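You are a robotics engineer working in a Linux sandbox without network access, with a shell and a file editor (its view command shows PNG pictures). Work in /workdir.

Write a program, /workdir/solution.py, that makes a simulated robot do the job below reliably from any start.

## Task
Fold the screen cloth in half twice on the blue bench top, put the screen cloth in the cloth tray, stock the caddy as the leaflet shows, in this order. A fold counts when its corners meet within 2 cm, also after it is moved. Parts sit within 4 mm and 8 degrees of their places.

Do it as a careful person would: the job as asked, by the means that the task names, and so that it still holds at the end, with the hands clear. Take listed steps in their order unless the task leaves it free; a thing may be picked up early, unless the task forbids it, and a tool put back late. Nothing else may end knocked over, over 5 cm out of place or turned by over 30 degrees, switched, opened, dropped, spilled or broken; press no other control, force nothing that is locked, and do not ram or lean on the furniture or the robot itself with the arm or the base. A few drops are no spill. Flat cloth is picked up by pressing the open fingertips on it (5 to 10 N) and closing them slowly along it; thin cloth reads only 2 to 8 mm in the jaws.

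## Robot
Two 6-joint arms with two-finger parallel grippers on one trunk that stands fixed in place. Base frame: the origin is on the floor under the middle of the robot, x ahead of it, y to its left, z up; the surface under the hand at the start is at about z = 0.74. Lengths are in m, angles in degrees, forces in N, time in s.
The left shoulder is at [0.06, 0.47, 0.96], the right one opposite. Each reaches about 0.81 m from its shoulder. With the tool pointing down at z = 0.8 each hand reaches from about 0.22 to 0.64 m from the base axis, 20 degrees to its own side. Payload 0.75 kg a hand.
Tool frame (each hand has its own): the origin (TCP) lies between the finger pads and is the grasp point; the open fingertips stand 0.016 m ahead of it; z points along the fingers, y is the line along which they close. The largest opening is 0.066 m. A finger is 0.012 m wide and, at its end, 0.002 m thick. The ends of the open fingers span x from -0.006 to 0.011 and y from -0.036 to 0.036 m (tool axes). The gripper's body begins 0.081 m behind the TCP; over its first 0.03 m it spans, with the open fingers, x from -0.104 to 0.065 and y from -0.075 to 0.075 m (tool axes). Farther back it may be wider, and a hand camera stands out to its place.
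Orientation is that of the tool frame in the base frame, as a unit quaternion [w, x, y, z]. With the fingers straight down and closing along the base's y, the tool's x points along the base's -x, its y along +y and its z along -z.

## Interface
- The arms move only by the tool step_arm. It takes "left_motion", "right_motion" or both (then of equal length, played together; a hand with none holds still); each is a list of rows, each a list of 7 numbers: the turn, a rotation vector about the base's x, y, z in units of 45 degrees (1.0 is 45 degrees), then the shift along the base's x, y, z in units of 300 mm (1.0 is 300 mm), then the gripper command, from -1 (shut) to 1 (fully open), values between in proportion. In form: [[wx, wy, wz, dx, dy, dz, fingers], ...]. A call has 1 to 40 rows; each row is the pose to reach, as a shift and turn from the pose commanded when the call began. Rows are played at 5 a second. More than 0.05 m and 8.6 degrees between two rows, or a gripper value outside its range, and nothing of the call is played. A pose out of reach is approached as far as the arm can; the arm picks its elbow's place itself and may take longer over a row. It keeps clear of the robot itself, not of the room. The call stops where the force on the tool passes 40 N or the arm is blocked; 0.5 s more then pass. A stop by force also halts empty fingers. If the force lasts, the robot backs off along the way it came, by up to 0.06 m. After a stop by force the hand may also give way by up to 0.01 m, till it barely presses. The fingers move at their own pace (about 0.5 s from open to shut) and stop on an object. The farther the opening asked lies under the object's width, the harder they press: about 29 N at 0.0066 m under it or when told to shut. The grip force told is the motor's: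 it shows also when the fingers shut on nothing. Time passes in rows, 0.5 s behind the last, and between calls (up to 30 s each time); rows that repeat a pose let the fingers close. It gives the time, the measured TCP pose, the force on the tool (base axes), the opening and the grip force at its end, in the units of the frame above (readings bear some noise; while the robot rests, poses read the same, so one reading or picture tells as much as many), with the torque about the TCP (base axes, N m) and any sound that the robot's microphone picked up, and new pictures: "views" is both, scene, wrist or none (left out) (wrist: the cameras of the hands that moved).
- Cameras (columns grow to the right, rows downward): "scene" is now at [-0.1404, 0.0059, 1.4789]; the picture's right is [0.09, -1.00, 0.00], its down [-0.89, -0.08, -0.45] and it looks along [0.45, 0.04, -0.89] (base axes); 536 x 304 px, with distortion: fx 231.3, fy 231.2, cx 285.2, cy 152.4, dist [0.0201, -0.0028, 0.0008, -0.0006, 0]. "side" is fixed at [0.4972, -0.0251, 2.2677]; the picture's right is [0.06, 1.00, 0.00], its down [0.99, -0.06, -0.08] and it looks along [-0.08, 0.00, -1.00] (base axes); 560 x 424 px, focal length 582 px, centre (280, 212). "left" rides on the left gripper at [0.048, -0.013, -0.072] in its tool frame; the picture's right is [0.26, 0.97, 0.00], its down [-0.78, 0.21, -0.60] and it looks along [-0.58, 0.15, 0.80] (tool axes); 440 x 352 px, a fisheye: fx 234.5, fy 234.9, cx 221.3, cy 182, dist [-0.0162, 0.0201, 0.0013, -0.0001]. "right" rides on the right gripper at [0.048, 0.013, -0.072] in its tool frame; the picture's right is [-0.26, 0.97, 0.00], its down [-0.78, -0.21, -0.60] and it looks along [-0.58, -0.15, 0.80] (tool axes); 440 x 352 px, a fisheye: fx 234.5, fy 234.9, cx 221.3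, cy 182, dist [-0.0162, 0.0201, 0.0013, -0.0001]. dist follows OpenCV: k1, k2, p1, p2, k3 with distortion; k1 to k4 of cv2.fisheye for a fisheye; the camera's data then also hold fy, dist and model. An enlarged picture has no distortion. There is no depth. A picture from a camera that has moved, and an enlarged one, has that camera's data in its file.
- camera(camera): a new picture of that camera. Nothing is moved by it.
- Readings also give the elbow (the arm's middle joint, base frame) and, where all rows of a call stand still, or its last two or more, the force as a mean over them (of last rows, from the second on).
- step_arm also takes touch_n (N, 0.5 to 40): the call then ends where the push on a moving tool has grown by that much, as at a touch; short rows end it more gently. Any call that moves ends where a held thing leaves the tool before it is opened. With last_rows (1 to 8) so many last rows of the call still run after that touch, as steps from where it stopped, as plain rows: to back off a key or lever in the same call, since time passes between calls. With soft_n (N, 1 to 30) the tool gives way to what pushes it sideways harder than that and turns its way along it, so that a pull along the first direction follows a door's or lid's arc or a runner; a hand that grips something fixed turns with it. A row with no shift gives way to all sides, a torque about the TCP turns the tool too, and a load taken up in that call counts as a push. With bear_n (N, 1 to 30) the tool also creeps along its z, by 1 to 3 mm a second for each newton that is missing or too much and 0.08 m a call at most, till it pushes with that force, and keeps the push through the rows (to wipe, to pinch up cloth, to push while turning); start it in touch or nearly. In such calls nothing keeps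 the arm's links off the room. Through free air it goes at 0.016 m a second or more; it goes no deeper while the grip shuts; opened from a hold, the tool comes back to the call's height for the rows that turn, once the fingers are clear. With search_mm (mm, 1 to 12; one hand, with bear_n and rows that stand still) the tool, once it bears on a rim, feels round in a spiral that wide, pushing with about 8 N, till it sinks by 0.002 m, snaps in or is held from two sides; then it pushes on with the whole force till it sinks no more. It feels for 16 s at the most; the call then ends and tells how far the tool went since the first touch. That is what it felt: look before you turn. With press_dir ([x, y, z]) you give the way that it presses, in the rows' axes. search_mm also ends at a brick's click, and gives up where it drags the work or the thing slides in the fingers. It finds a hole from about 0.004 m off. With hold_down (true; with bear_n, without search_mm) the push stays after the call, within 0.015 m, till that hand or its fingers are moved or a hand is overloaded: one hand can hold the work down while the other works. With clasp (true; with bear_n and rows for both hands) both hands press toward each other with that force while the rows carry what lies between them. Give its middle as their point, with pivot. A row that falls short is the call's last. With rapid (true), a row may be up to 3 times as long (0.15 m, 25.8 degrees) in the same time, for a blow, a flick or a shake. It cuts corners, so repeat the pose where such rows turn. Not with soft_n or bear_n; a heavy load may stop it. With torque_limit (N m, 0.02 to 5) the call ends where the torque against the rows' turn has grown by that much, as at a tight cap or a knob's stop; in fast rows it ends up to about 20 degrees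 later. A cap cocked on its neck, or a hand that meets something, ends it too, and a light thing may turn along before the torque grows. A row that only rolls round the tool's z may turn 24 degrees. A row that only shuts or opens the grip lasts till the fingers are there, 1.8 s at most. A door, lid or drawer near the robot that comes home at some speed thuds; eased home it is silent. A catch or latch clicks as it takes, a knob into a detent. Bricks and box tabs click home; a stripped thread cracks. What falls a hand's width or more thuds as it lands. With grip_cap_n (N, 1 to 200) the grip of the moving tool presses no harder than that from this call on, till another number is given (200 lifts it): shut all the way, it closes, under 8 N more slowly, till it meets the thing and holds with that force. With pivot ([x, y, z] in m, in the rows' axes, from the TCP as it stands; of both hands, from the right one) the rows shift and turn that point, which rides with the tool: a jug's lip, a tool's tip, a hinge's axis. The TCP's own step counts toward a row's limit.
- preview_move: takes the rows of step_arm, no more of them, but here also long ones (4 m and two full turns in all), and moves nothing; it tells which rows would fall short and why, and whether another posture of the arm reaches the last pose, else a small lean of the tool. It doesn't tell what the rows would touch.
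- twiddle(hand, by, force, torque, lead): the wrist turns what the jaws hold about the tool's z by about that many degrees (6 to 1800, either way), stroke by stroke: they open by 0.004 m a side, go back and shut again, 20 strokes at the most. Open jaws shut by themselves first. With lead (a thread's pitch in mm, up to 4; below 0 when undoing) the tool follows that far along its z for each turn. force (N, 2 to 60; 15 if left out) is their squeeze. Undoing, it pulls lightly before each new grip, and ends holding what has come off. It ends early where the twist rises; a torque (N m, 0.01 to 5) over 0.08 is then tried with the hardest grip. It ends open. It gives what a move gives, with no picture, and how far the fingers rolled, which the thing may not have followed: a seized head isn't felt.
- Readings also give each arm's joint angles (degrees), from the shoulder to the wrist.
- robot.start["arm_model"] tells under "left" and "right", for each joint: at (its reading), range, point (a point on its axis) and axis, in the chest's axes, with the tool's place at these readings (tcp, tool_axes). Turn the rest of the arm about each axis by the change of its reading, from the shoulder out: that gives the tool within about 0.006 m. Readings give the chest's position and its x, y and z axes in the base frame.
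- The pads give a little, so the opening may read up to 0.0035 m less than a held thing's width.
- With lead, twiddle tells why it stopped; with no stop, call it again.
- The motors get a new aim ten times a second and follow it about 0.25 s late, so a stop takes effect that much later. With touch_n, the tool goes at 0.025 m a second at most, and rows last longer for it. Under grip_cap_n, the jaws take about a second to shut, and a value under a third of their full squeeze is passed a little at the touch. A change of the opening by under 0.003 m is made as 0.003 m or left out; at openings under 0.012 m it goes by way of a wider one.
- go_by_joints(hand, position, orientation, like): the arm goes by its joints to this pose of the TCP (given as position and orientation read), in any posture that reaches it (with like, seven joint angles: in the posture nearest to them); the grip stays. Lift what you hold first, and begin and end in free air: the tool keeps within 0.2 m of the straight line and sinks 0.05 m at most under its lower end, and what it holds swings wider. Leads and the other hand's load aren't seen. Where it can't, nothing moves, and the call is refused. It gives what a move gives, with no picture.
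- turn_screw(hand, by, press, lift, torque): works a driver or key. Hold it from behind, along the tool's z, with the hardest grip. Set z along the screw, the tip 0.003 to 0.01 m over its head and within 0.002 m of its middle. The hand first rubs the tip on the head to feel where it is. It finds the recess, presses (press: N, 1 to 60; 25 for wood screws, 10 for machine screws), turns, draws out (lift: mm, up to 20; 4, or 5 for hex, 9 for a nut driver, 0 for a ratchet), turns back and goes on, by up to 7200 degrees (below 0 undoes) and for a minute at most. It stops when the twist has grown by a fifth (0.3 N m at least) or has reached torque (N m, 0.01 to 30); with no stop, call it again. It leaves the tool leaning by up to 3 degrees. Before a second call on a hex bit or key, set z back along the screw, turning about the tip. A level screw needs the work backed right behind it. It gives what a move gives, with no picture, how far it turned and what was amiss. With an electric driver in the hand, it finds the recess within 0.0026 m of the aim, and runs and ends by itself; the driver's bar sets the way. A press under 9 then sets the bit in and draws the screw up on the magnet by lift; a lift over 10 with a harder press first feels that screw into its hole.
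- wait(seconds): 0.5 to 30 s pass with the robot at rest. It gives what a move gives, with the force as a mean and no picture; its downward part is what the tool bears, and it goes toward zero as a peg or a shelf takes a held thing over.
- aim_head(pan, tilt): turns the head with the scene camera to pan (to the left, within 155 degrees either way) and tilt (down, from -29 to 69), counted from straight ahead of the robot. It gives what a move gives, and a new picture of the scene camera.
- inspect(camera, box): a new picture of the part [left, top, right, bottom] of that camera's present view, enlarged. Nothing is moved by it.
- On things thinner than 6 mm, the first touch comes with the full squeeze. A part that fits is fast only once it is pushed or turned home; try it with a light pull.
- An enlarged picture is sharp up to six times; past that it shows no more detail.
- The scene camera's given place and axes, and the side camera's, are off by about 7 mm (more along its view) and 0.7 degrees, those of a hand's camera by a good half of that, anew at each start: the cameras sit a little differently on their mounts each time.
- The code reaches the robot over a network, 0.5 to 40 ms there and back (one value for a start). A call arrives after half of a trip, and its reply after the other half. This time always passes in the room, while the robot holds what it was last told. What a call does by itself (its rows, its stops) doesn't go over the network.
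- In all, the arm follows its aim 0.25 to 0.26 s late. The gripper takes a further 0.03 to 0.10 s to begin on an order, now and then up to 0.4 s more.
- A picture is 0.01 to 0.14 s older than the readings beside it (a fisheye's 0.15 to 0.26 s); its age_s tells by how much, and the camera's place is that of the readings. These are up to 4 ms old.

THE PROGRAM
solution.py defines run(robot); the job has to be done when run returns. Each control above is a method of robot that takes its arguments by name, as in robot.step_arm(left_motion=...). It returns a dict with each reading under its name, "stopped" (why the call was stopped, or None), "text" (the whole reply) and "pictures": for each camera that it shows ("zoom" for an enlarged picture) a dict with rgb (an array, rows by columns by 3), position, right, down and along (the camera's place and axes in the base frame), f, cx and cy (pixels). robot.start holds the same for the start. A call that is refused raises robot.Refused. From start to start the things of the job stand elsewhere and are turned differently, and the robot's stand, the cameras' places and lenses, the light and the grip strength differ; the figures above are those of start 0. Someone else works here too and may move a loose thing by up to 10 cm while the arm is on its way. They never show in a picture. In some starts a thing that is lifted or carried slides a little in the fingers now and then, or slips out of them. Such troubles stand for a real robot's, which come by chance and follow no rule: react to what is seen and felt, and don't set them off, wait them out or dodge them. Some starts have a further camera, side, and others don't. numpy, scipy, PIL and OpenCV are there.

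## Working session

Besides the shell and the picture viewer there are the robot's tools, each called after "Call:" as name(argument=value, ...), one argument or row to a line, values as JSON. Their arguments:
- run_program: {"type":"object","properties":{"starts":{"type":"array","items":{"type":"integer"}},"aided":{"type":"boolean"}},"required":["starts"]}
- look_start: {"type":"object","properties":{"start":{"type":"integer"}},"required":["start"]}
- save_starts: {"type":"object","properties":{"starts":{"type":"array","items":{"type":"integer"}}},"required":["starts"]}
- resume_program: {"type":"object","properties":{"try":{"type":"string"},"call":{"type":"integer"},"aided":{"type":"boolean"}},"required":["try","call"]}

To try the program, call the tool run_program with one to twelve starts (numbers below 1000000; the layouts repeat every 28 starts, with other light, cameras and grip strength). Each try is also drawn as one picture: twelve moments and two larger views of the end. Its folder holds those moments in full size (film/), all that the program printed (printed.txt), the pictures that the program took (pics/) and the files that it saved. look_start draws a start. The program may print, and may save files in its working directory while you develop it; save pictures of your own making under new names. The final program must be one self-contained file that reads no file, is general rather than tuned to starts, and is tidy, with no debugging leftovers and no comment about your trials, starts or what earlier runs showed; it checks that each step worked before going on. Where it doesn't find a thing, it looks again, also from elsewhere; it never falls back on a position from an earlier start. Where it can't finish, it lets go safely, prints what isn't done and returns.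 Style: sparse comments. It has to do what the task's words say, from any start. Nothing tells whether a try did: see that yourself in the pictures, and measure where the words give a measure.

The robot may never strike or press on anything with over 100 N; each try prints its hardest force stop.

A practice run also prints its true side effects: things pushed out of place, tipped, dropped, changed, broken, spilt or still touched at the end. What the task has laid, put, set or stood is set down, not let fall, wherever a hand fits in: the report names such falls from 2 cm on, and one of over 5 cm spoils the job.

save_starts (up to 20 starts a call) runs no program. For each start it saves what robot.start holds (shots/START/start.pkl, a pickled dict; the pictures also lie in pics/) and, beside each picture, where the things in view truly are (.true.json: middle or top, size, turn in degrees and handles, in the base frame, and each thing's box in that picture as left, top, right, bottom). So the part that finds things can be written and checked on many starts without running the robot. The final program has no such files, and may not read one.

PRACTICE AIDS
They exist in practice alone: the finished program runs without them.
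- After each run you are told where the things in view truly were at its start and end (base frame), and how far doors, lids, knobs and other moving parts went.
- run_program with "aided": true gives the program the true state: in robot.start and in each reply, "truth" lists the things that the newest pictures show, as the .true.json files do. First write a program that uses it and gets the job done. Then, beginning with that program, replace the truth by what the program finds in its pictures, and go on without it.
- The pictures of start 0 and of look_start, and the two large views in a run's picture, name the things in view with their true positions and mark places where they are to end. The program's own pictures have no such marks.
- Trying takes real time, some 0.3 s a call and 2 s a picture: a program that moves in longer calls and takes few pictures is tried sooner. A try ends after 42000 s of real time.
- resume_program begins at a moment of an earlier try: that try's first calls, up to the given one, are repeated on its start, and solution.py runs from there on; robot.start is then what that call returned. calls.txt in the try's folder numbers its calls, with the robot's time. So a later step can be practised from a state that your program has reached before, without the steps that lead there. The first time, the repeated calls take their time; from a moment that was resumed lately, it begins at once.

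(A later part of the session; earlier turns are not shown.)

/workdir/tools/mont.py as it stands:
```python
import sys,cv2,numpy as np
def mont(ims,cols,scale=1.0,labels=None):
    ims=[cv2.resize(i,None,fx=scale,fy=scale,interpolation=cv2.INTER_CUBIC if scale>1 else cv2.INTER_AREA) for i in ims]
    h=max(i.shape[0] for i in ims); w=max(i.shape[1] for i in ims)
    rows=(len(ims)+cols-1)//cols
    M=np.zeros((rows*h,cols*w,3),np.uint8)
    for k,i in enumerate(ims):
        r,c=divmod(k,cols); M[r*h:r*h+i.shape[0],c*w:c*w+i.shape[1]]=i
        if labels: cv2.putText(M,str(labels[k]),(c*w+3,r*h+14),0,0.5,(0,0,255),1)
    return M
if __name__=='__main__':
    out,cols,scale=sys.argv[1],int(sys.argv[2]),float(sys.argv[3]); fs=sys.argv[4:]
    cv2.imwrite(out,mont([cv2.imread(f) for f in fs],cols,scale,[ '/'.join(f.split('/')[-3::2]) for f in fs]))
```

```bash
cd /workdir && cat src/b_rig.py src/g_run.py
```

```text
class Arm:
    JOINTS = [0, 1, 3, 4, 5, 6]
    REACH = 0.592
    SAG = np.radians([0, -3.0, -1.27, -2.0, -0.95, 0])
    STICK = np.radians([[0.18, 0.33, 0.21, 0.16, 0.23, 0.21], [0, 1.82, 0.84, 0, 0, 0]])

    def __init__(self, start, hand):
        model, chest = start["arm_model"][hand], np.array(start["chest position"])
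        self.home = np.radians(model["at"])[self.JOINTS]
        self.range = np.radians(model["range"])[self.JOINTS] + [0.025, -0.025]
        self.points = np.array(model["point"])[self.JOINTS] + chest
        self.dirs = unit(np.array(model["axis"])[self.JOINTS])
        self.tcp = np.array(model["tcp"]) + chest
        self.tool = Rotation.from_matrix(np.array(model["tool_axes"]).T).as_matrix()
        self.shoulder = self.points[1].copy()
        self.hand_length = norm(self.tcp - self.points[4])
        self.aim, self.doubt = None, 0.0
        self.order = float(np.clip(start[hand + "_finger_gap"], 0, FULL_GAP))

    def chain(self, q):
        R, t, points, dirs = np.eye(3), np.zeros(3), [], []
        for point, axis, angle in zip(self.points, self.dirs, q - self.home):
            points.append(R @ point + t)
            dirs.append(R @ axis)
            Q = turn(dirs[-1] * angle)
            R, t = Q @ R, Q @ (t - points[-1]) + points[-1]
        return R @ self.tcp + t, R @ self.tool, np.array(points), np.array(dirs)

    def forward(self, q):
        return self.chain(q)[:2]

    def inverse(self, p, R, q, reach=REACH + 0.012):
        wrist = p - R[:, 2] * self.hand_length - self.points[1]
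        p = p - unit(wrist) * max(0.0, norm(wrist) - reach)
        for _ in range(40):
            here, now, points, dirs = self.chain(q)
            miss = np.r_[p - here, turn_of(R @ now.T)]
            if np.abs(miss).max() < 2e-5:
                break
            J = np.c_[np.cross(dirs, here - points), dirs].T
            step = np.linalg.solve(J.T @ J + 1e-6 * np.eye(6), J.T @ miss)
            q = q + step / max(1.0, np.abs(step).max() / 0.3)
        return q

    def band(self, q):
        """A joint rests while its aim leads it by its sag, give or take its friction; both grow with the lever."""
        tcp, _, points, dirs = self.chain(q)
        lever = (np.cross(UP, np.array([tcp, points[4], points[4], tcp, tcp, tcp]) - points) * dirs).sum(1)
        return self.SAG * lever, self.STICK[0] + self.STICK[1] * np.abs(lever)

    def aimed(self, q):
        return self.inverse(*self.aim, q)

    def guess_aim(self, q, sagged):
        self.aim, self.doubt = self.forward(q + sagged * self.band(q)[0]), 4.0

    def learn_aim(self, q, expected):
        """Corrects the reckoned aim by how far the joints are from where they should have come to rest."""
        limit = np.radians(0.4 + self.doubt)
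        gain = self.doubt / (self.doubt + 1)
        self.aim = self.forward(self.aimed(q) + gain * np.clip(q - expected, -limit, limit))
        self.doubt = gain + 0.03

    def stretch(self, pose):
        return norm(pose[:3] - axes(pose)[:, 2] * self.hand_length - self.shoulder)

    def outward(self, xy):
        return bearing(np.asarray(xy)[..., :2] - self.shoulder[:2])

    def unwound(self, pose):
        """The same pose, its heading counted the way that the wrist can roll to it."""
        pose = np.array(pose, float)
        out = self.outward(pose)
        pose[3] = out + wrap(pose[3] - out)
        return pose


class Calibration:
    """Errors of the scene camera, the joints and the hand cameras, fitted to all that was seen."""
    SPAN = {"scene": slice(0, 6), "left": slice(6, 21), "right": slice(21, 36)}
    HAND_SPREAD = np.r_[[0.005] * 3, np.radians([0.4] * 3 + [1.5, 1, 1, 3, 3, 2]), [0.008] * 3]
    SPREAD = np.r_[[0.009] * 3, np.radians([0.7] * 3), HAND_SPREAD, HAND_SPREAD]

    def __init__(self, arms):
        self.arms, self.x, self.terms = arms, np.zeros(36), []

    def joint_error(self, hand, x=None):
        x = (self.x if x is None else x)[self.SPAN[hand]]
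        arm = self.arms[hand]
        return x[6:12], x[12:] + arm.tcp - arm.forward(arm.home + x[6:12])[0]

    def carried(self, hand, q, p, R, x=None):
        """Where something truly is that the readings at joints q put at p, R."""
        offset, shift = self.joint_error(hand, x)
        (a, A), (b, B) = self.arms[hand].forward(q), self.arms[hand].forward(q + offset)
        return B @ A.T @ (p - a) + b + shift, B @ A.T @ R

    def mounted(self, view, x):
        (p, R), error = view.given, x[self.SPAN[view.owner]]
        return p + R @ error[:3], R @ turn(error[3:6])

    def camera(self, view, x):
        p, R = self.mounted(view, x)
        return (p, R) if view.owner == "scene" else self.carried(view.owner, view.q, p, R, x)

    def place(self, view):
        view.p, view.R = self.camera(view, self.x)
        if view.owner != "scene":
            view.tool = self.carried(view.owner, view.q, *view.read_tool)
        return view

    def add_tips(self, view, tips, pixels):
        p, R = view.read_tool
        points, rays = p + tips @ R.T, view.rays(pixels)

        def miss(x):
            c, C = self.mounted(view, x)
            return np.cross(unit((points - c) @ C), rays)[:, :2].ravel() / 0.004
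        self.terms.append(((view.owner,), miss))

    def add_shared(self, view, pixels, scene, scene_pixels, z, spread, across=None):
        """Points on a level that both views show; with across, only that direction is known."""
        rays, scene_rays = view.rays(pixels), scene.rays(scene_pixels)

        def miss(x):
            d = meet_level(*self.camera(view, x), rays, z) - meet_level(*self.camera(scene, x), scene_rays, z)
            return (d.ravel() if across is None else (d * across).sum(1)) / spread
        self.terms.append(((view.owner, "scene"), miss))

    def solve(self, rounds=4):
        for _ in range(rounds):
            H, g = np.eye(36), self.x / self.SPREAD
            for owners, miss in self.terms:
                r = miss(self.x)
                J = np.zeros((len(r), 36))
                for i in np.concatenate([np.arange(36)[self.SPAN[o]] for o in owners]):
                    x = self.x.copy()
                    x[i] += 1e-3 * self.SPREAD[i]
                    J[:, i] = (miss(x) - r) / 1e-3
                w = 1 / (1 + (r / 1.5) ** 2)
                H, g = H + J.T @ (J * w[:, None]), g + J.T @ (r * w)
            self.x = self.x - np.linalg.solve(H, g) * self.SPREAD
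        for hand, arm in self.arms.items():
            arm.shoulder = arm.points[1] + self.joint_error(hand)[1]


class Rig:
    """The robot in calibrated poses, with the sag and friction of its joints made up for."""

    def __init__(self, robot):
        self.robot, self.reading = robot, dict(robot.start)
        self.arms = {hand: Arm(robot.start, hand) for hand in HANDS}
        self.calibration = Calibration(self.arms)
        self.whole, self.head = View(robot.start["pictures"]["scene"], "scene"), None
        for hand, arm in self.arms.items():
            arm.guess_aim(self.joints(hand), 0.8)

    def take(self, reply):
        self.reading.update(reply)
        return reply

    def read_tool(self, hand):
        w, x, y, z = self.reading[hand + "_orientation"]
        return np.array(self.reading[hand + "_position"]), Rotation.from_quat([x, y, z, w]).as_matrix()

    def joints(self, hand):
        rough = np.radians(self.reading[hand + "_joint angles"])[Arm.JOINTS]
        return self.arms[hand].inverse(*self.read_tool(hand), rough)

    def pose(self, hand):
        true = self.calibration.carried(hand, self.joints(hand), *self.read_tool(hand))
        return self.arms[hand].unwound(pose_of(*true))

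    def gap(self, hand):
        return self.reading[hand + "_finger_gap"]

    def aim_head(self, pan, tilt):
        if self.head != (pan, tilt):
            self.head = pan, tilt
            self.whole = View(self.take(self.robot.aim_head(pan=pan, tilt=tilt))["pictures"]["scene"], "scene")

    def scene(self):
        self.whole = View(self.robot.camera(camera="scene")["pictures"]["scene"], "scene")
        return self.calibration.place(self.whole)

    def zoom(self, points):
        """An enlarged scene picture that holds these points."""
        pixels = self.calibration.place(self.whole).pixel(np.reshape(points, (-1, 3)))
        size = self.whole.size
        half = size / 2 * np.clip(((np.ptp(pixels, axis=0) + 6) / size).max(), 1 / 6, 1)
        middle = np.clip((pixels.min(0) + pixels.max(0)) / 2, half, size - half)
        box = [int(v) for v in np.r_[middle - half, middle + half]]
        return self.calibration.place(View(self.robot.inspect(camera="scene", box=box)["pictures"]["zoom"], "scene"))

    def wrist(self, hand, box=None):
        if box is None:
            view = View(self.robot.camera(camera=hand)["pictures"][hand], hand)
        else:
            view = View(self.robot.inspect(camera=hand, box=[int(v) for v in box])["pictures"]["zoom"], hand)
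        view.q, view.read_tool, view.gap = self.joints(hand), self.read_tool(hand), self.gap(hand)
        return self.calibration.place(view)

    def send(self, steps, **options):
        """Plays rows of turn (radians), shift and opening, keeping track of the aims; False if they were cut short."""
        motions = {hand + "_motion": np.c_[rows[:, :3] / (np.pi / 4), rows[:, 3:6] / 0.3,
                                           np.clip(2 * rows[:, 6] / FULL_GAP - 1, -1, 1)].tolist() for hand, rows in steps.items()}
        reply = self.take(self.robot.step_arm(**motions, **options))
        short = "approached as far as" in reply["text"]
        for hand, arm in self.arms.items():
            if hand in steps:
                last = steps[hand][-1]
                arm.aim, arm.order = (arm.aim[0] + last[3:6], turn(last[:3]) @ arm.aim[1]), last[6]
            if reply["stopped"] or short and hand in steps:
                arm.guess_aim(self.joints(hand), 0 if reply["stopped"] else 1)
        return not (reply["stopped"] or short)

    def move(self, paths, gaps=None, pace=0.03, rest=1, **options):
        """Leads each hand through its poses, all in step; False if the way was cut short."""
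        paths = {h: np.array([self.pose(h)] + [self.arms[h].unwound(p) for p in np.reshape(path, (-1, 6))])
                 for h, path in paths.items()}
        spans = np.max([[norm(np.diff(p[:, :3], axis=0)), norm(np.diff(p[:, 3:], axis=0)) * 0.005] for p in paths.values()], axis=0)
        counts = (np.maximum(spans[0] / pace, spans[1] / 0.0275)).astype(int) + 1
        marks = np.concatenate([k + np.linspace(0, 1, n + 1)[1:] for k, n in enumerate(counts)])
        ease = [0.45, 0.13] if spans[:, -1].max() / counts[-1] > 0.009 else []
        marks = np.r_[marks[:-1], marks[-1] - np.array(ease + [0] * (rest + 1)) / counts[-1]]
        for hand, gap in (gaps or {}).items():
            self.arms[hand].order = gap
        for part in np.array_split(marks, (len(marks) + 39) // 40):
            steps, expected = {}, {}
            for hand, path in paths.items():
                poses = np.array([np.interp(part, np.arange(len(path)), column) for column in path.T]).T
                steps[hand], expected[hand] = self.rows(hand, poses)
            if not self.send(steps, **options):
                return False
        for hand, q in expected.items():
            self.arms[hand].learn_aim(self.joints(hand), q)
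        return True

    def rows(self, hand, poses):
        """Rows that bring the hand to these poses, and the joint angles that they should end in."""
        arm, q, rows = self.arms[hand], self.joints(hand), []
        offset, shift = self.calibration.joint_error(hand)
        sag, friction = arm.band(q)
        lead, expected, step = arm.aimed(q) - q - sag, q, np.zeros(6)
        for pose in poses:
            q_next = np.clip(arm.inverse(pose[:3] - shift, axes(pose), q + offset, Arm.REACH + 0.003) - offset, *arm.range.T)
            sag, friction = arm.band(q_next)
            lead, q = np.clip(lead + 30 * (q_next - q), -friction, friction), q_next
            expected = np.clip(expected, q + lead - friction, q + lead + friction)
            p, R = arm.forward(q + sag + lead)
            change = np.r_[turn_of(R @ arm.aim[1].T @ turn(step[:3]).T), p - arm.aim[0] - step[3:]]
            change /= max(1.0, norm(change[:3]) / np.radians(8.4), norm(change[3:]) / 0.049)
            step = np.r_[turn_of(turn(change[:3]) @ turn(step[:3])), step[3:] + change[3:]]
            rows.append([*step, arm.order])
        return np.array(rows), expected

    def push(self, steps, **options):
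        """Plain rows of turn (degrees), shift and opening, which keep whatever the hand bears on."""
        return self.send({hand: np.reshape(rows, (-1, 7)) * np.r_[[np.pi / 180] * 3, [1] * 4] for hand, rows in steps.items()}, **options)

    def press(self, goals, force):
        """Lowers hands that are on their way down till they bear on what lies under them; True if all do.

        The push comes from the shoulder alone, so that the fingers do not creep.
        """
        free = {hand: np.clip(self.reading[hand + "_force"][2], 2, 7) for hand in goals}
        for _ in range(12):
            steps = {}
            for hand, goal in goals.items():
                pose, load = self.pose(hand), self.reading[hand + "_force"][2] - free[hand]
                if load < force - 1.5:
                    fall, lever = np.clip(pose[2] - goal[2], 0, 0.006) * (load < 2), pose[:3] - self.arms[hand].shoulder
                    swing = np.cross(UP, lever) / (lever[:2] @ lever[:2]) * min((force - load) / STIFFNESS * 0.8, 0.006 - fall)
                    level = np.clip(np.degrees(turn_of(axes(goal) @ axes(pose).T)) * [0.5, 0.5, 0], -0.5, 0.5)
                    steps[hand] = [*level + np.degrees(swing), *np.cross(swing, lever) - fall * UP, self.arms[hand].order]
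            if not steps or not self.push(steps):
                return not steps
        return False

    def grip(self, gaps, rows=1, rest=0, **options):
        steps = {hand: np.r_[np.linspace(self.arms[hand].order, gap, rows + 1)[1:], [gap] * rest] for hand, gap in gaps.items()}
        return self.send({hand: np.c_[np.zeros((len(step), 6)), step] for hand, step in steps.items()}, **options)




def let_go(rig):
    """Lowers what the hands still hold till it rests, opens them and takes them away."""
    for hand in HANDS:
        if rig.arms[hand].order < 0.005 < 5 * rig.gap(hand):
            pose = rig.pose(hand)
            rig.move({hand: raised(pose, min(0, BENCH + 0.03 - pose[2]))}, pace=0.005, touch_n=8)
    rig.grip({hand: max(0.03, min(FULL_GAP, rig.gap(hand) + 0.01)) for hand in HANDS}, rows=3, rest=1, grip_cap_n=200)
    for hand in HANDS:
        pose = rig.pose(hand)
        rig.move({hand: [raised(pose, max(0, BENCH + 0.21 - pose[2])), PARK[hand]]})


def do_cloth(rig, bench, undone):
    line, span, frame = take_cloth(rig, bench)
    lay_strip(rig, line, span, frame)
    corner = fold_strip(rig, frame)
    note("cloth", frame, "f2")
    flatten(rig, frame, 0.0, corner - [0.007, 0.004], 0.018)
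    corner, overhang = even_up(rig, frame, 0.0, corner)
    note("save", "packet", bench, frame, corner, overhang)
    undone.pop(0)
    frame = put_in_tray(rig, bench, Frame(frame.xy(*corner - 0.074), frame.angle))
    note("save", "tray", bench, frame)
    even_up(rig, frame, TRAY_FLOOR, np.array([0.074, 0.068]), 0.6 * overhang)
    park(rig, "left")
    undone.pop(0)


def run(robot):
    rig = Rig(robot)
    bench = Bench(rig)
    undone = ["folding the cloth", "putting it in the tray"] + ["stocking the " + part.name for part in PARTS]
    try:
        park(rig, *HANDS)
        for hand, side in (("right", -1), ("left", 1)):
            calibrate(rig, hand, side)
        bench.see_tray()
        bench.survey()
        park(rig, "right")
        do_cloth(rig, bench, undone)
        bench.survey()
        for part in PARTS:
            Errand(bench, part).persist(Errand.insert)
            undone.pop(0)
        park(rig, "right")
    except (Failed, robot.Refused) as trouble:
        note("FAILED", trouble)
        print(f"Stopped: {trouble}. Not done: {', '.join(undone)}.")
        let_go(rig)
```

```bash
cd /workdir && cat src/c_room.py && grep -n "def go" -A22 src/*.py && ls runs/327_start537/*.png | tr '\n' ' '; cat tools/zm.py; cat exp/e51.py
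```

```text
def block(low, high, step=0.016):
    sides = [np.linspace(a, b, int(np.ceil((b - a) / step)) + 1) for a, b in zip(low, high)]
    return np.stack(np.meshgrid(*sides), -1).reshape(-1, 3)


FINGER = np.array([[TIP, 0.006, 0.002], [-0.007, 0.013, 0.012], [-0.027, 0.020, 0.022], [-0.037, 0.024, 0.026],
                   [-0.050, 0.030, 0.028], [-0.075, 0.022, 0.028]])
BODY = {hand: np.vstack([block([-0.022, -0.077, -0.074], [0.022, 0.077, -0.074]),
                         block([-0.037, -0.077, -0.094], [0.033, 0.077, -0.094]),
                         block([0.041, y - 0.014, -0.097], [0.069, y + 0.014, -0.069], 0.028),
                         block([-0.115, -0.022, -0.14], [-0.06, 0.022, -0.097], 0.028),
                         *[at(0.037 * toward(np.arange(0, 360, 45)), z) for z in (-0.12, -0.15, -0.18)]])
        for hand, y in zip(HANDS, (-0.016, 0.016))}


def finger_points(side, gap):
    levels = np.arange(TIP, -0.076, -0.0113)
    wide, thick = (np.interp(-levels, -FINGER[:, 0], FINGER[:, k]) for k in (1, 2))
    return np.vstack([np.c_[PAD_X + x * wide, side * (gap / 2 + y * thick), levels]
                      for x, y in ((-1, 0.2), (-1, 1), (0, 1), (1, 1), (1, 0.2))])


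def hand_points(hand, gap):
    """Points on the hand's outside, in its tool frame."""
    return np.vstack([finger_points(-1, gap), finger_points(1, gap), BODY[hand]])


class Solid:
    """An upright box with rounded corners; without sides it is a cylinder."""

    def __init__(self, centre, top, sides=(0, 0), radius=0.0, angle=0.0):
        self.centre, self.top, self.angle = np.array(centre[:2], float), top, angle
        self.half, self.radius = np.array(sides) / 2, radius

    def distance(self, points):
        out = np.abs(spun(points[..., :2] - self.centre, -self.angle)) - self.half
        beside = norm(np.maximum(out, 0)) + np.minimum(out.max(-1), 0) - self.radius
        above = points[..., 2] - self.top
        return np.hypot(np.maximum(beside, 0), np.maximum(above, 0)) + np.minimum(np.maximum(beside, above), 0)


TRUNK = Solid((0, 0), 0.84, (0.36, 1.4))


def clearance(points, solids):
    return min([0.1] + [solid.distance(points).min() for solid in solids])


def swept(hand, poses, gap):
    points = hand_points(hand, gap)
    return np.vstack([points @ axes(pose).T + pose[:3] for pose in poses])


src/d_bench.py:37:def go(rig, paths, gaps=None, **options):
src/d_bench.py-38-    if not rig.move(paths, gaps, **options):
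src/d_bench.py-39-        raise Failed("an arm was held up on its way")
src/d_bench.py-40-
src/d_bench.py-41-
src/d_bench.py-42-def park(rig, *hands):
src/d_bench.py-43-    paths = {}
src/d_bench.py-44-    for hand in hands:
src/d_bench.py-45-        pose = rig.pose(hand)
src/d_bench.py-46-        paths[hand] = [raised(pose, max(0, BENCH + 0.21 - pose[2])), PARK[hand]]
src/d_bench.py-47-    go(rig, paths, pace=0.04)
src/d_bench.py-48-
src/d_bench.py-49-
src/d_bench.py-50-def find_tray(view, step=0.002):
src/d_bench.py-51-    pale = sum(likeness(view, shade) for shade in ("white", "grey")) + yellow(view.rgb)
src/d_bench.py-52-    plan, _ = plan_view(pale.astype(np.float32), view, *LEFT_SIDE, TRAY_TOP - 0.008, step)
src/d_bench.py-53-    for outline in cv2.findContours(grown(grown(plan > 0.3, 2), -2).astype(np.uint8), cv2.RETR_EXTERNAL, cv2.CHAIN_APPROX_SIMPLE)[0]:
src/d_bench.py-54-        middle, sides, angle = cv2.minAreaRect(outline)
src/d_bench.py-55-        if (np.abs(np.array(sides) * step - TRAY_SIDE - 0.012) < 0.022).all() and cv2.contourArea(outline) > 0.88 * np.prod(sides):
src/d_bench.py-56-            return Frame(LEFT_SIDE[0] + np.array(middle[::-1]) * step, (45 - angle) % 90 - 45)
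src/d_bench.py-57-    return None
src/d_bench.py-58-
src/d_bench.py-59-
runs/327_start537/film.png runs/327_start537/s_004z.png runs/327_start537/s_006r.png runs/327_start537/s_008r.png runs/327_start537/s_010r.png runs/327_start537/s_012r.png runs/327_start537/s_014z.png runs/327_start537/s_016z.png runs/327_start537/s_018l.png runs/327_start537/s_020l.png runs/327_start537/s_022l.png runs/327_start537/s_024l.png runs/327_start537/s_026z.png runs/327_start537/s_027z.png runs/327_start537/s_029z.png runs/327_start537/s_031r.png runs/327_start537/s_034z.png runs/327_start537/s_036r.png runs/327_start537/s_038r.png runs/327_start537/s_041r.png runs/327_start537/s_050z.png runs/327_start537/s_052z.png runs/327_start537/s_053l.png runs/327_start537/s_054r.png runs/327_start537/s_056z.png runs/327_start537/s_078z.png runs/327_start537/s_083z.png runs/327_start537/s_084z.png runs/327_start537/s_087l.png runs/327_start537/s_093l.png runs/327_start537/s_095z.png runs/327_start537/s_101l.png runs/327_start537/s_102z.png runs/327_start537/s_104l.png runs/327_start537/s_105z.png runs/327_start537/s_108z.png runs/327_start537/s_112r.png runs/327_start537/s_117z.png runs/327_start537/s_126z.png runs/327_start537/s_128l.png runs/327_start537/s_129l.png runs/327_start537/s_130z.png runs/327_start537/s_138z.png runs/327_start537/s_140l.png runs/327_start537/s_141l.png runs/327_start537/s_142z.png runs/327_start537/s_145z.png runs/327_start537/s_147z.png runs/327_start537/s_150l.png runs/327_start537/s_155l.png runs/327_start537/s_156z.png runs/327_start537/s_158z.png runs/327_start537/s_161z.png runs/327_start537/s_165z.png runs/327_start537/s_167z.png runs/327_start537/s_170l.png runs/327_start537/s_171l.png runs/327_start537/s_172z.png runs/327_start537/s_180z.png runs/327_start537/s_182l.png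 runs/327_start537/s_183l.png runs/327_start537/s_184z.png runs/327_start537/s_189z.png import sys,cv2,glob,numpy as np
sys.path.insert(0,'/workdir/tools'); from mont import mont
ims=[];lab=[]
for spec in sys.argv[3:]:
    d,ns=spec.split(':')
    for n in ns.split(','):
        i=cv2.imread(glob.glob(f'/workdir/runs/{d}/pics/{n}_*.png')[0]); s=400/max(i.shape[:2])
        i=cv2.resize(i,None,fx=s,fy=s,interpolation=cv2.INTER_AREA).astype(np.float32); i=np.clip(i*230/np.percentile(i[...,2],98),0,255).astype(np.uint8)
        ims.append(i); lab.append(d[-3:]+':'+n)
cv2.imwrite(sys.argv[1],mont(ims,int(sys.argv[2]),1.0,lab))
_dc=do_cloth
def do_cloth(rig,bench,undone):
    try: _dc(rig,bench,undone)
    except Failed as e: note("FAILED",e)
    undone[:]=['x']; raise Failed('end')
```

```bash
cd /workdir && d=runs/327_start537; python3 tools/mont.py /tmp/a.png 4 0.8 $d/s_083z.png $d/s_087l.png $d/s_095z.png $d/s_101l.png $d/s_104l.png $d/s_108z.png $d/s_117z.png $d/s_128l.png $d/s_129l.png $d/s_141l.png $d/s_171l.png $d/s_189z.png
```

```text
(no output)
```

View /tmp/a.png

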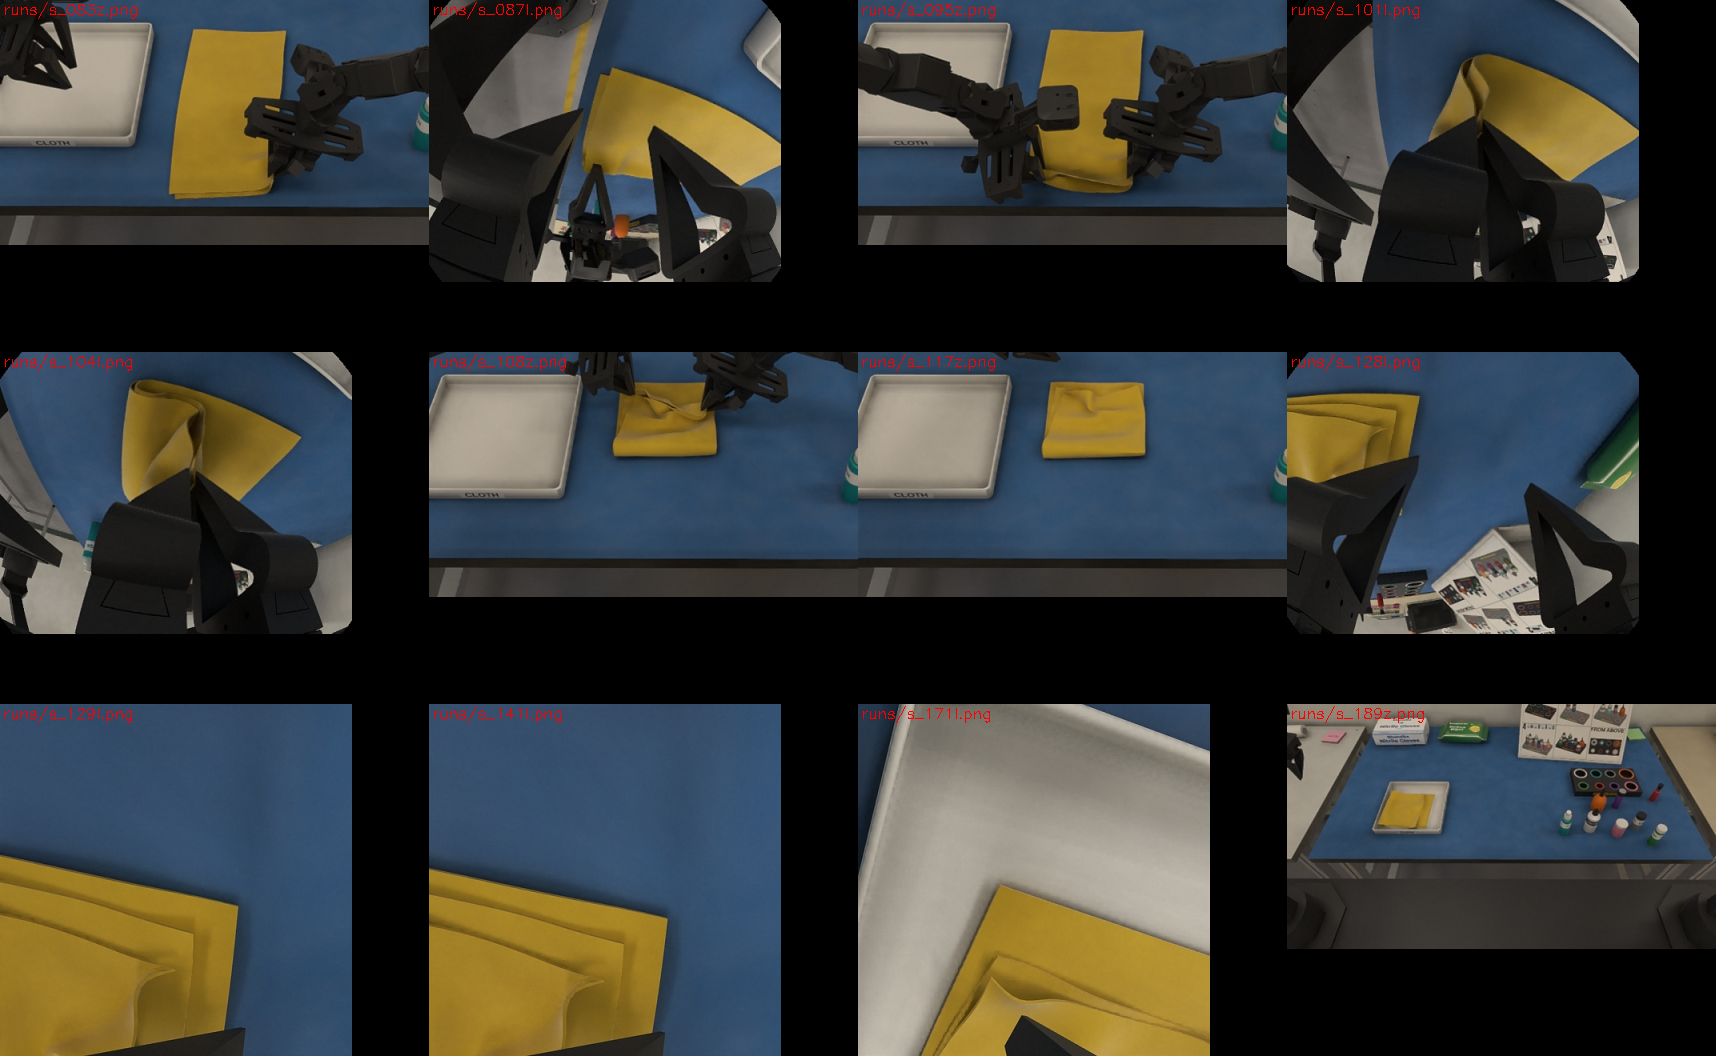

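```bash
cd /workdir && cat tools/tk3.py; cat tools/se.sh; python3 tools/tk3.py 300 | cut -c1-220 | tail -120
```

```text
import sys,re,glob,numpy as np
P=lambda l:[[int(x) for x in p.split()] for p in re.findall(r'\(([-\d ]*)\)',l)]
rows=[]
for d in sorted(glob.glob('/workdir/runs/*_start*')):
    r=int(d.split('/')[-1][:3])
    if r<int(sys.argv[1]) or r in (321,322): continue
    try: L=open(d+'/log.txt').read().split('\n')
    except: continue
    i=[k for k,l in enumerate(L) if l.startswith('SAVE strip')]
    if not i: continue
    f=P(L[i[0]-1]); R=L[i[0]:]
    g=lambda t:[l for l in R if l.startswith(t)]
    if not g('N lifted'): continue
    k=R.index(g('C f1')[0]); land=[l for l in R[:k] if l.startswith('N land')][-1]; m=P(R[k]); e=R.index(g('N lifted')[0])
    tk=R[e+1] if R[e+1].startswith('C take') else (R[e+2] if R[e+2].startswith('C take') else '')
    seq=' '.join(l.split()[1][0]+l.split()[-1] if l[0]=='N' else 'S' for l in R[k+1:e+1])
    near=g('N near'); lw=near[0].split()[-1] if near else ''
    rows.append((m[1][2],'%d_%s far%s st%s low %s land %s | mid%s dc2 %d | %s | %s %s n%d'%(r,d[-3:],f[0][:2],f[1][:2],lw,' '.join(land.replace('[',' ').replace(']',' ').split()[3:]),m[1],m[3][0]-f[3][0],seq,P(tk)[:2] if tk else '',tk.split()[-1] if tk else '',len(g('N lifted')))))
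for r in sorted(rows): print(r[1].replace(',',''))
#!/bin/sh
cd /workdir; for r in "$@"; do for d in runs/${r}_*; do echo ${d##*start} "B" $(grep -E "^C seen" $d/log.txt | head -1 | sed 's/C seen #[0-9]* //; s/ top.*\]//') "-> T" $(grep -E "^C seen" $d/log.txt | tail -1 | sed 's/C seen #[0-9]* //; s/ top.*\]//') "D"$(grep -c "^C drawn" $d/log.txt) $(grep FAILED $d/log.txt | grep -v " end$"); done; done
323_361 far[4 12] st[3 9] low -11.2 land -5.5 4.4 None 4.6 3.1 | mid[-6 7 4] dc2 28 | c7.0 l6.9 | [[4 12 0] [0 9 7]] 0.0 n1
300_575 far[6 6] st[5 9] low -13.0 land -4.3 3.8 None 3.5 3.0 | mid[-7 7 5] dc2 28 | c7.3 l5.0 | [[4 7 1] [0 9 4]] 0.0 n1
326_528 far[4 10] st[2 5] low -9.0 land -5.8 4.3 None 4.9 3.0 | mid[-6 5 6] dc2 29 | S c6.3 l4.9 | [[1 11 1] [0 6 4]] 0.0 n1
327_599 far[3 7] st[2 3] low -4.9 land -4.3 3.7 None 4.4 3.0 | mid[-3 1 6] dc2 30 | S c6.2 l4.3 | [[2 7 1] [-1 1 6]] 0.0 n1
327_537 far[8 4] st[7 9] low -9.4 land -5.6 3. -4.9 3.7 3.1 | mid[-6 6 7] dc2 31 | c5.3 l2.2 | [[6 5 2] [0 11 5]] 0.0 n1
327_548 far[6 7] st[4 7] low -10.3 land -3.1 3.9 None 2.9 3.2 | mid[-5 4 7] dc2 27 | c6.4 l4.5 | [[5 8 1] [-1 6 5]] 0.0 n1
311_587 far[3 6] st[1 3] low -5.5 land -4.4 2.4 None 5.9 3.0 | mid[-3 2 8] dc2 29 | c5.4 l4.3 | [[3 7 1] [0 4 7]] 0.0 n1
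311_597 far[4 6] st[4 6] low -8.5 land -4.1 2.3 None 4.3 2.9 | mid[-3 5 8] dc2 26 | c7.0 l4.8 | [[4 7 1] [0 6 5]] 0.0 n1
326_556 far[3 7] st[3 4] low -9.4 land -5.4 3.3 None 5.1 3.1 | mid[-2 2 8] dc2 25 | c6.5 l4.3 | [[3 7 1] [0 2 7]] 0.0 n1
326_579 far[5 3] st[3 4] low -7.1 land -4.2 3.7 None 4.3 3.1 | mid[-4 2 8] dc2 27 | c7.8 l4.3 | [[4 4 2] [0 4 5]] 0.0 n1
327_634 far[3 9] st[2 2] low -6.5 land -2.6 2. None 7.0 3.6 | mid[-1 -2 8] dc2 25 | c8.1 l7.6 | [[1 10 0] [-2 -1 15]] 0.0 n1
300_579 far[5 7] st[3 6] low -10.0 land -5.5 5.2 None 3.8 3.0 | mid[-4 5 9] dc2 25 | c6.8 l5.0 | [[3 7 1] [0 6 5]] 0.0 n1
311_537 far[4 3] st[3 2] low -3.0 land -4. 3.2 None 3.7 3.1 | mid[-4 1 9] dc2 29 | c5.3 l5.3 | [[3 3 2] [0 3 6]] 0.0 n1
311_577 far[4 3] st[3 2] low -7.8 land -5.3 3.5 None 4.8 3.3 | mid[-3 0 9] dc2 25 | c6.5 l6.1 | [[4 3 2] [-1 0 6]] 0.0 n1
311_579 far[4 3] st[2 4] low -8.3 land -4.1 3.9 None 4.0 3.2 | mid[-3 2 9] dc2 26 | c5.6 l4.0 | [[2 4 1] [-1 5 5]] 0.0 n1
311_593 far[5 6] st[4 4] low -6.2 land -5.3 3.1 None 3.7 3.1 | mid[-4 4 9] dc2 27 | S c5.1 l4.6 | [[4 6 1] [0 6 3]] 0.0 n1
311_594 far[3 10] st[3 5] low -7.4 land -3.2 4. None 3.7 3.2 | mid[-3 4 9] dc2 27 | c6.3 l4.3 | [[3 10 -1] [0 5 3]] 0.0 n1
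326_521 far[4 4] st[3 4] low -7.0 land -4. 3.2 None 4.6 3.2 | mid[-2 2 9] dc2 28 | c8.8 S f9.5 a3.5 l4.0 | [[4 4 1] [0 3 5]] 0.0 n1
326_523 far[4 6] st[3 7] low -12.4 land -5.5 4.2 None 2.5 3.0 | mid[-4 4 9] dc2 25 | c9.5 S f4.2 l4.2 | [[3 6 1] [0 6 4]] 0.0 n1
326_559 far[4 7] st[3 4] low -7.4 land -5.8 3.9 None 3.5 2.9 | mid[-3 2 9] dc2 24 | S c6.1 l4.4 | [[2 7 1] [0 4 6]] 0.0 n1
300_577 far[4 4] st[3 4] low -8.5 land -3.7 4.3 None 4.4 3.2 | mid[-3 1 10] dc2 28 | c5.4 l5.4 | [[3 4 2] [0 5 5]] 0.0 n1
311_599 far[2 7] st[1 3] low -5.0 land -4.5 3. None 4.6 3.3 | mid[-3 1 10] dc2 27 | c9.0 S f5.9 l4.7 | [[-1 8 1] [-1 2 7]] 0.0 n1
311_600 far[5 6] st[4 7] low -8.7 land -5.3 5.4 None 3.8 3.2 | mid[-5 4 10] dc2 26 | S c5.8 l4.1 | [[2 7 2] [1 6 5]] 0.0 n1
326_552 far[5 7] st[2 7] low -7.5 land -5.6 4.3 None 3.7 3.2 | mid[-4 5 10] dc2 27 | c5.9 l4.4 | [[5 7 1] [0 8 4]] 0.0 n1
327_506 far[4 4] st[2 3] low -6.7 land -4.1 2.8 None 3.5 3.1 | mid[-3 2 10] dc2 25 | c5.1 l4.6 | [[3 4 1] [0 3 5]] 0.0 n1
327_621 far[4 7] st[2 4] low -9.0 land -4. 2.1 None 4.5 3.2 | mid[-2 2 10] dc2 24 | S c6.6 l6.6 | [[2 9 1] [-1 4 6]] 0.0 n1
311_548 far[5 3] st[3 2] low -5.1 land -5.2 5.5 None 3.0 2.9 | mid[-3 1 11] dc2 26 | c10.9 S f4.5 l4.2 | [[4 3 2] [0 2 5]] 0.0 n1
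326_577 far[4 3] st[2 3] low -7.4 land -4.7 4. None 4.8 3.0 | mid[-3 3 11] dc2 26 | S c6.5 S l2.4 | [[-2 7 2] [64 36 66]] 1.0 n2
327_635 far[4 5] st[3 6] low -7.2 land -4.2 5.1 None 3.4 3.1 | mid[-3 4 11] dc2 28 | c10.8 f7.5 l7.5 | [[4 5 1] [0 5 15]] 0.0 n1
311_553 far[3 10] st[1 4] low -4.5 land -5.2 3.5 None 2.8 3.3 | mid[-3 3 12] dc2 28 | c11.8 f7.7 l7.7 | [[2 10 0] [69 26 70]] 1.0 n2
323_305 far[5 5] st[5 3] low -6.5 land -4. 1.7 None 4.1 3.1 | mid[-3 -1 12] dc2 25 | c7.4 l7.4 | [[3 6 1] [-2 2 15]] 0.0 n1
326_533 far[6 3] st[4 4] low -7.6 land -4. 5.2 None 4.3 3.3 | mid[-3 1 12] dc2 27 | c9.5 f8.0 l6.6 | [[6 3 2] [0 2 15]] 0.0 n1
327_511 far[6 5] st[4 4] low -6.2 land -6.4 3.8 -6.4 2.6 3.0 | mid[-2 0 12] dc2 25 | c11.5 S f4.0 l4.0 | [[5 5 2] [0 2 8]] 0.0 n1
327_608 far[4 4] st[2 2] low -3.3 land -4.3 3.5 None 3.9 3.0 | mid[-3 1 12] dc2 27 | c8.0 l6.7 | [[5 4 1] [-1 1 15]] 0.0 n1
323_249 far[6 4] st[5 7] low -13.4 land -5. 3.2 None 5.1 3.1 | mid[-2 -2 13] dc2 30 | c8.0 l2.7 | [[4 6 1] [1 -5 13]] 0.0 n1
300_587 far[3 6] st[2 3] low -6.2 land -3. 2.1 None 5.1 3.3 | mid[-3 1 14] dc2 27 | c8.6 f7.2 l7.2 | [[1 7 1] [-1 2 16]] 0.0 n1
326_539 far[4 3] st[4 3] low -4.2 land -5.4 4.4 None 2.9 2.9 | mid[-3 2 14] dc2 27 | c9.7 f8.9 a6.6 l6.2 | [[4 3 2] [-1 2 15]] 0.0 n1
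327_577 far[3 5] st[2 2] low -6.7 land -3.8 3.7 None 4.7 3.1 | mid[-4 1 14] dc2 27 | c11.9 f8.8 a7.8 l7.5 | [[2 5 1] [0 3 18]] 0.0 n1
311_524 far[4 7] st[3 2] low -5.9 land -4.5 3.1 None 5.4 3.2 | mid[-3 -2 15] dc2 27 | c12.0 f8.5 a7.8 l7.8 | [[4 7 1] [-1 1 18]] 0.0 n1
327_532 far[4 7] st[2 2] low -3.1 land -5.8 3.5 None 3.6 3.0 | mid[-3 1 15] dc2 28 | c11.8 f7.6 l7.6 | [[4 7 1] [-2 3 16]] 0.0 n1
323_389 far[6 7] st[5 7] low -10.7 land -6.2 3.2 None 3.9 3.0 | mid[2 -7 17] dc2 32 | c4.8 l1.8 | [[3 9 1] [65 19 70]] 1.0 n2
323_277 far[6 6] st[4 5] low -8.2 land -5.7 4. None 4.8 2.8 | mid[-4 0 22] dc2 27 | c12.4 f10.0 a4.6 l5.1 | [[2 8 1] [-1 -4 30]] 0.0 n1
326_511 far[6 9] st[4 9] low -10.0 land -5.2 4.6 -4.7 3.0 3.1 | mid[-3 9 23] dc2 24 | c5.4 l2.5 | [[1 14 0] [-1 -6 32]] 0.0 n1
323_333 far[6 3] st[5 4] low -6.6 land -5. 3.4 None 4.9 3.1 | mid[-1 2 27] dc2 25 | c5.0 l2.9 | [[5 4 2] [1 -1 32]] 0.0 n1
326_548 far[4 7] st[3 4] low -7.7 land -5. 4.8 None 2.8 2.8 | mid[-4 2 29] dc2 28 | c4.8 l2.9 | [[2 8 1] [0 -1 32]] 0.0 n1
```

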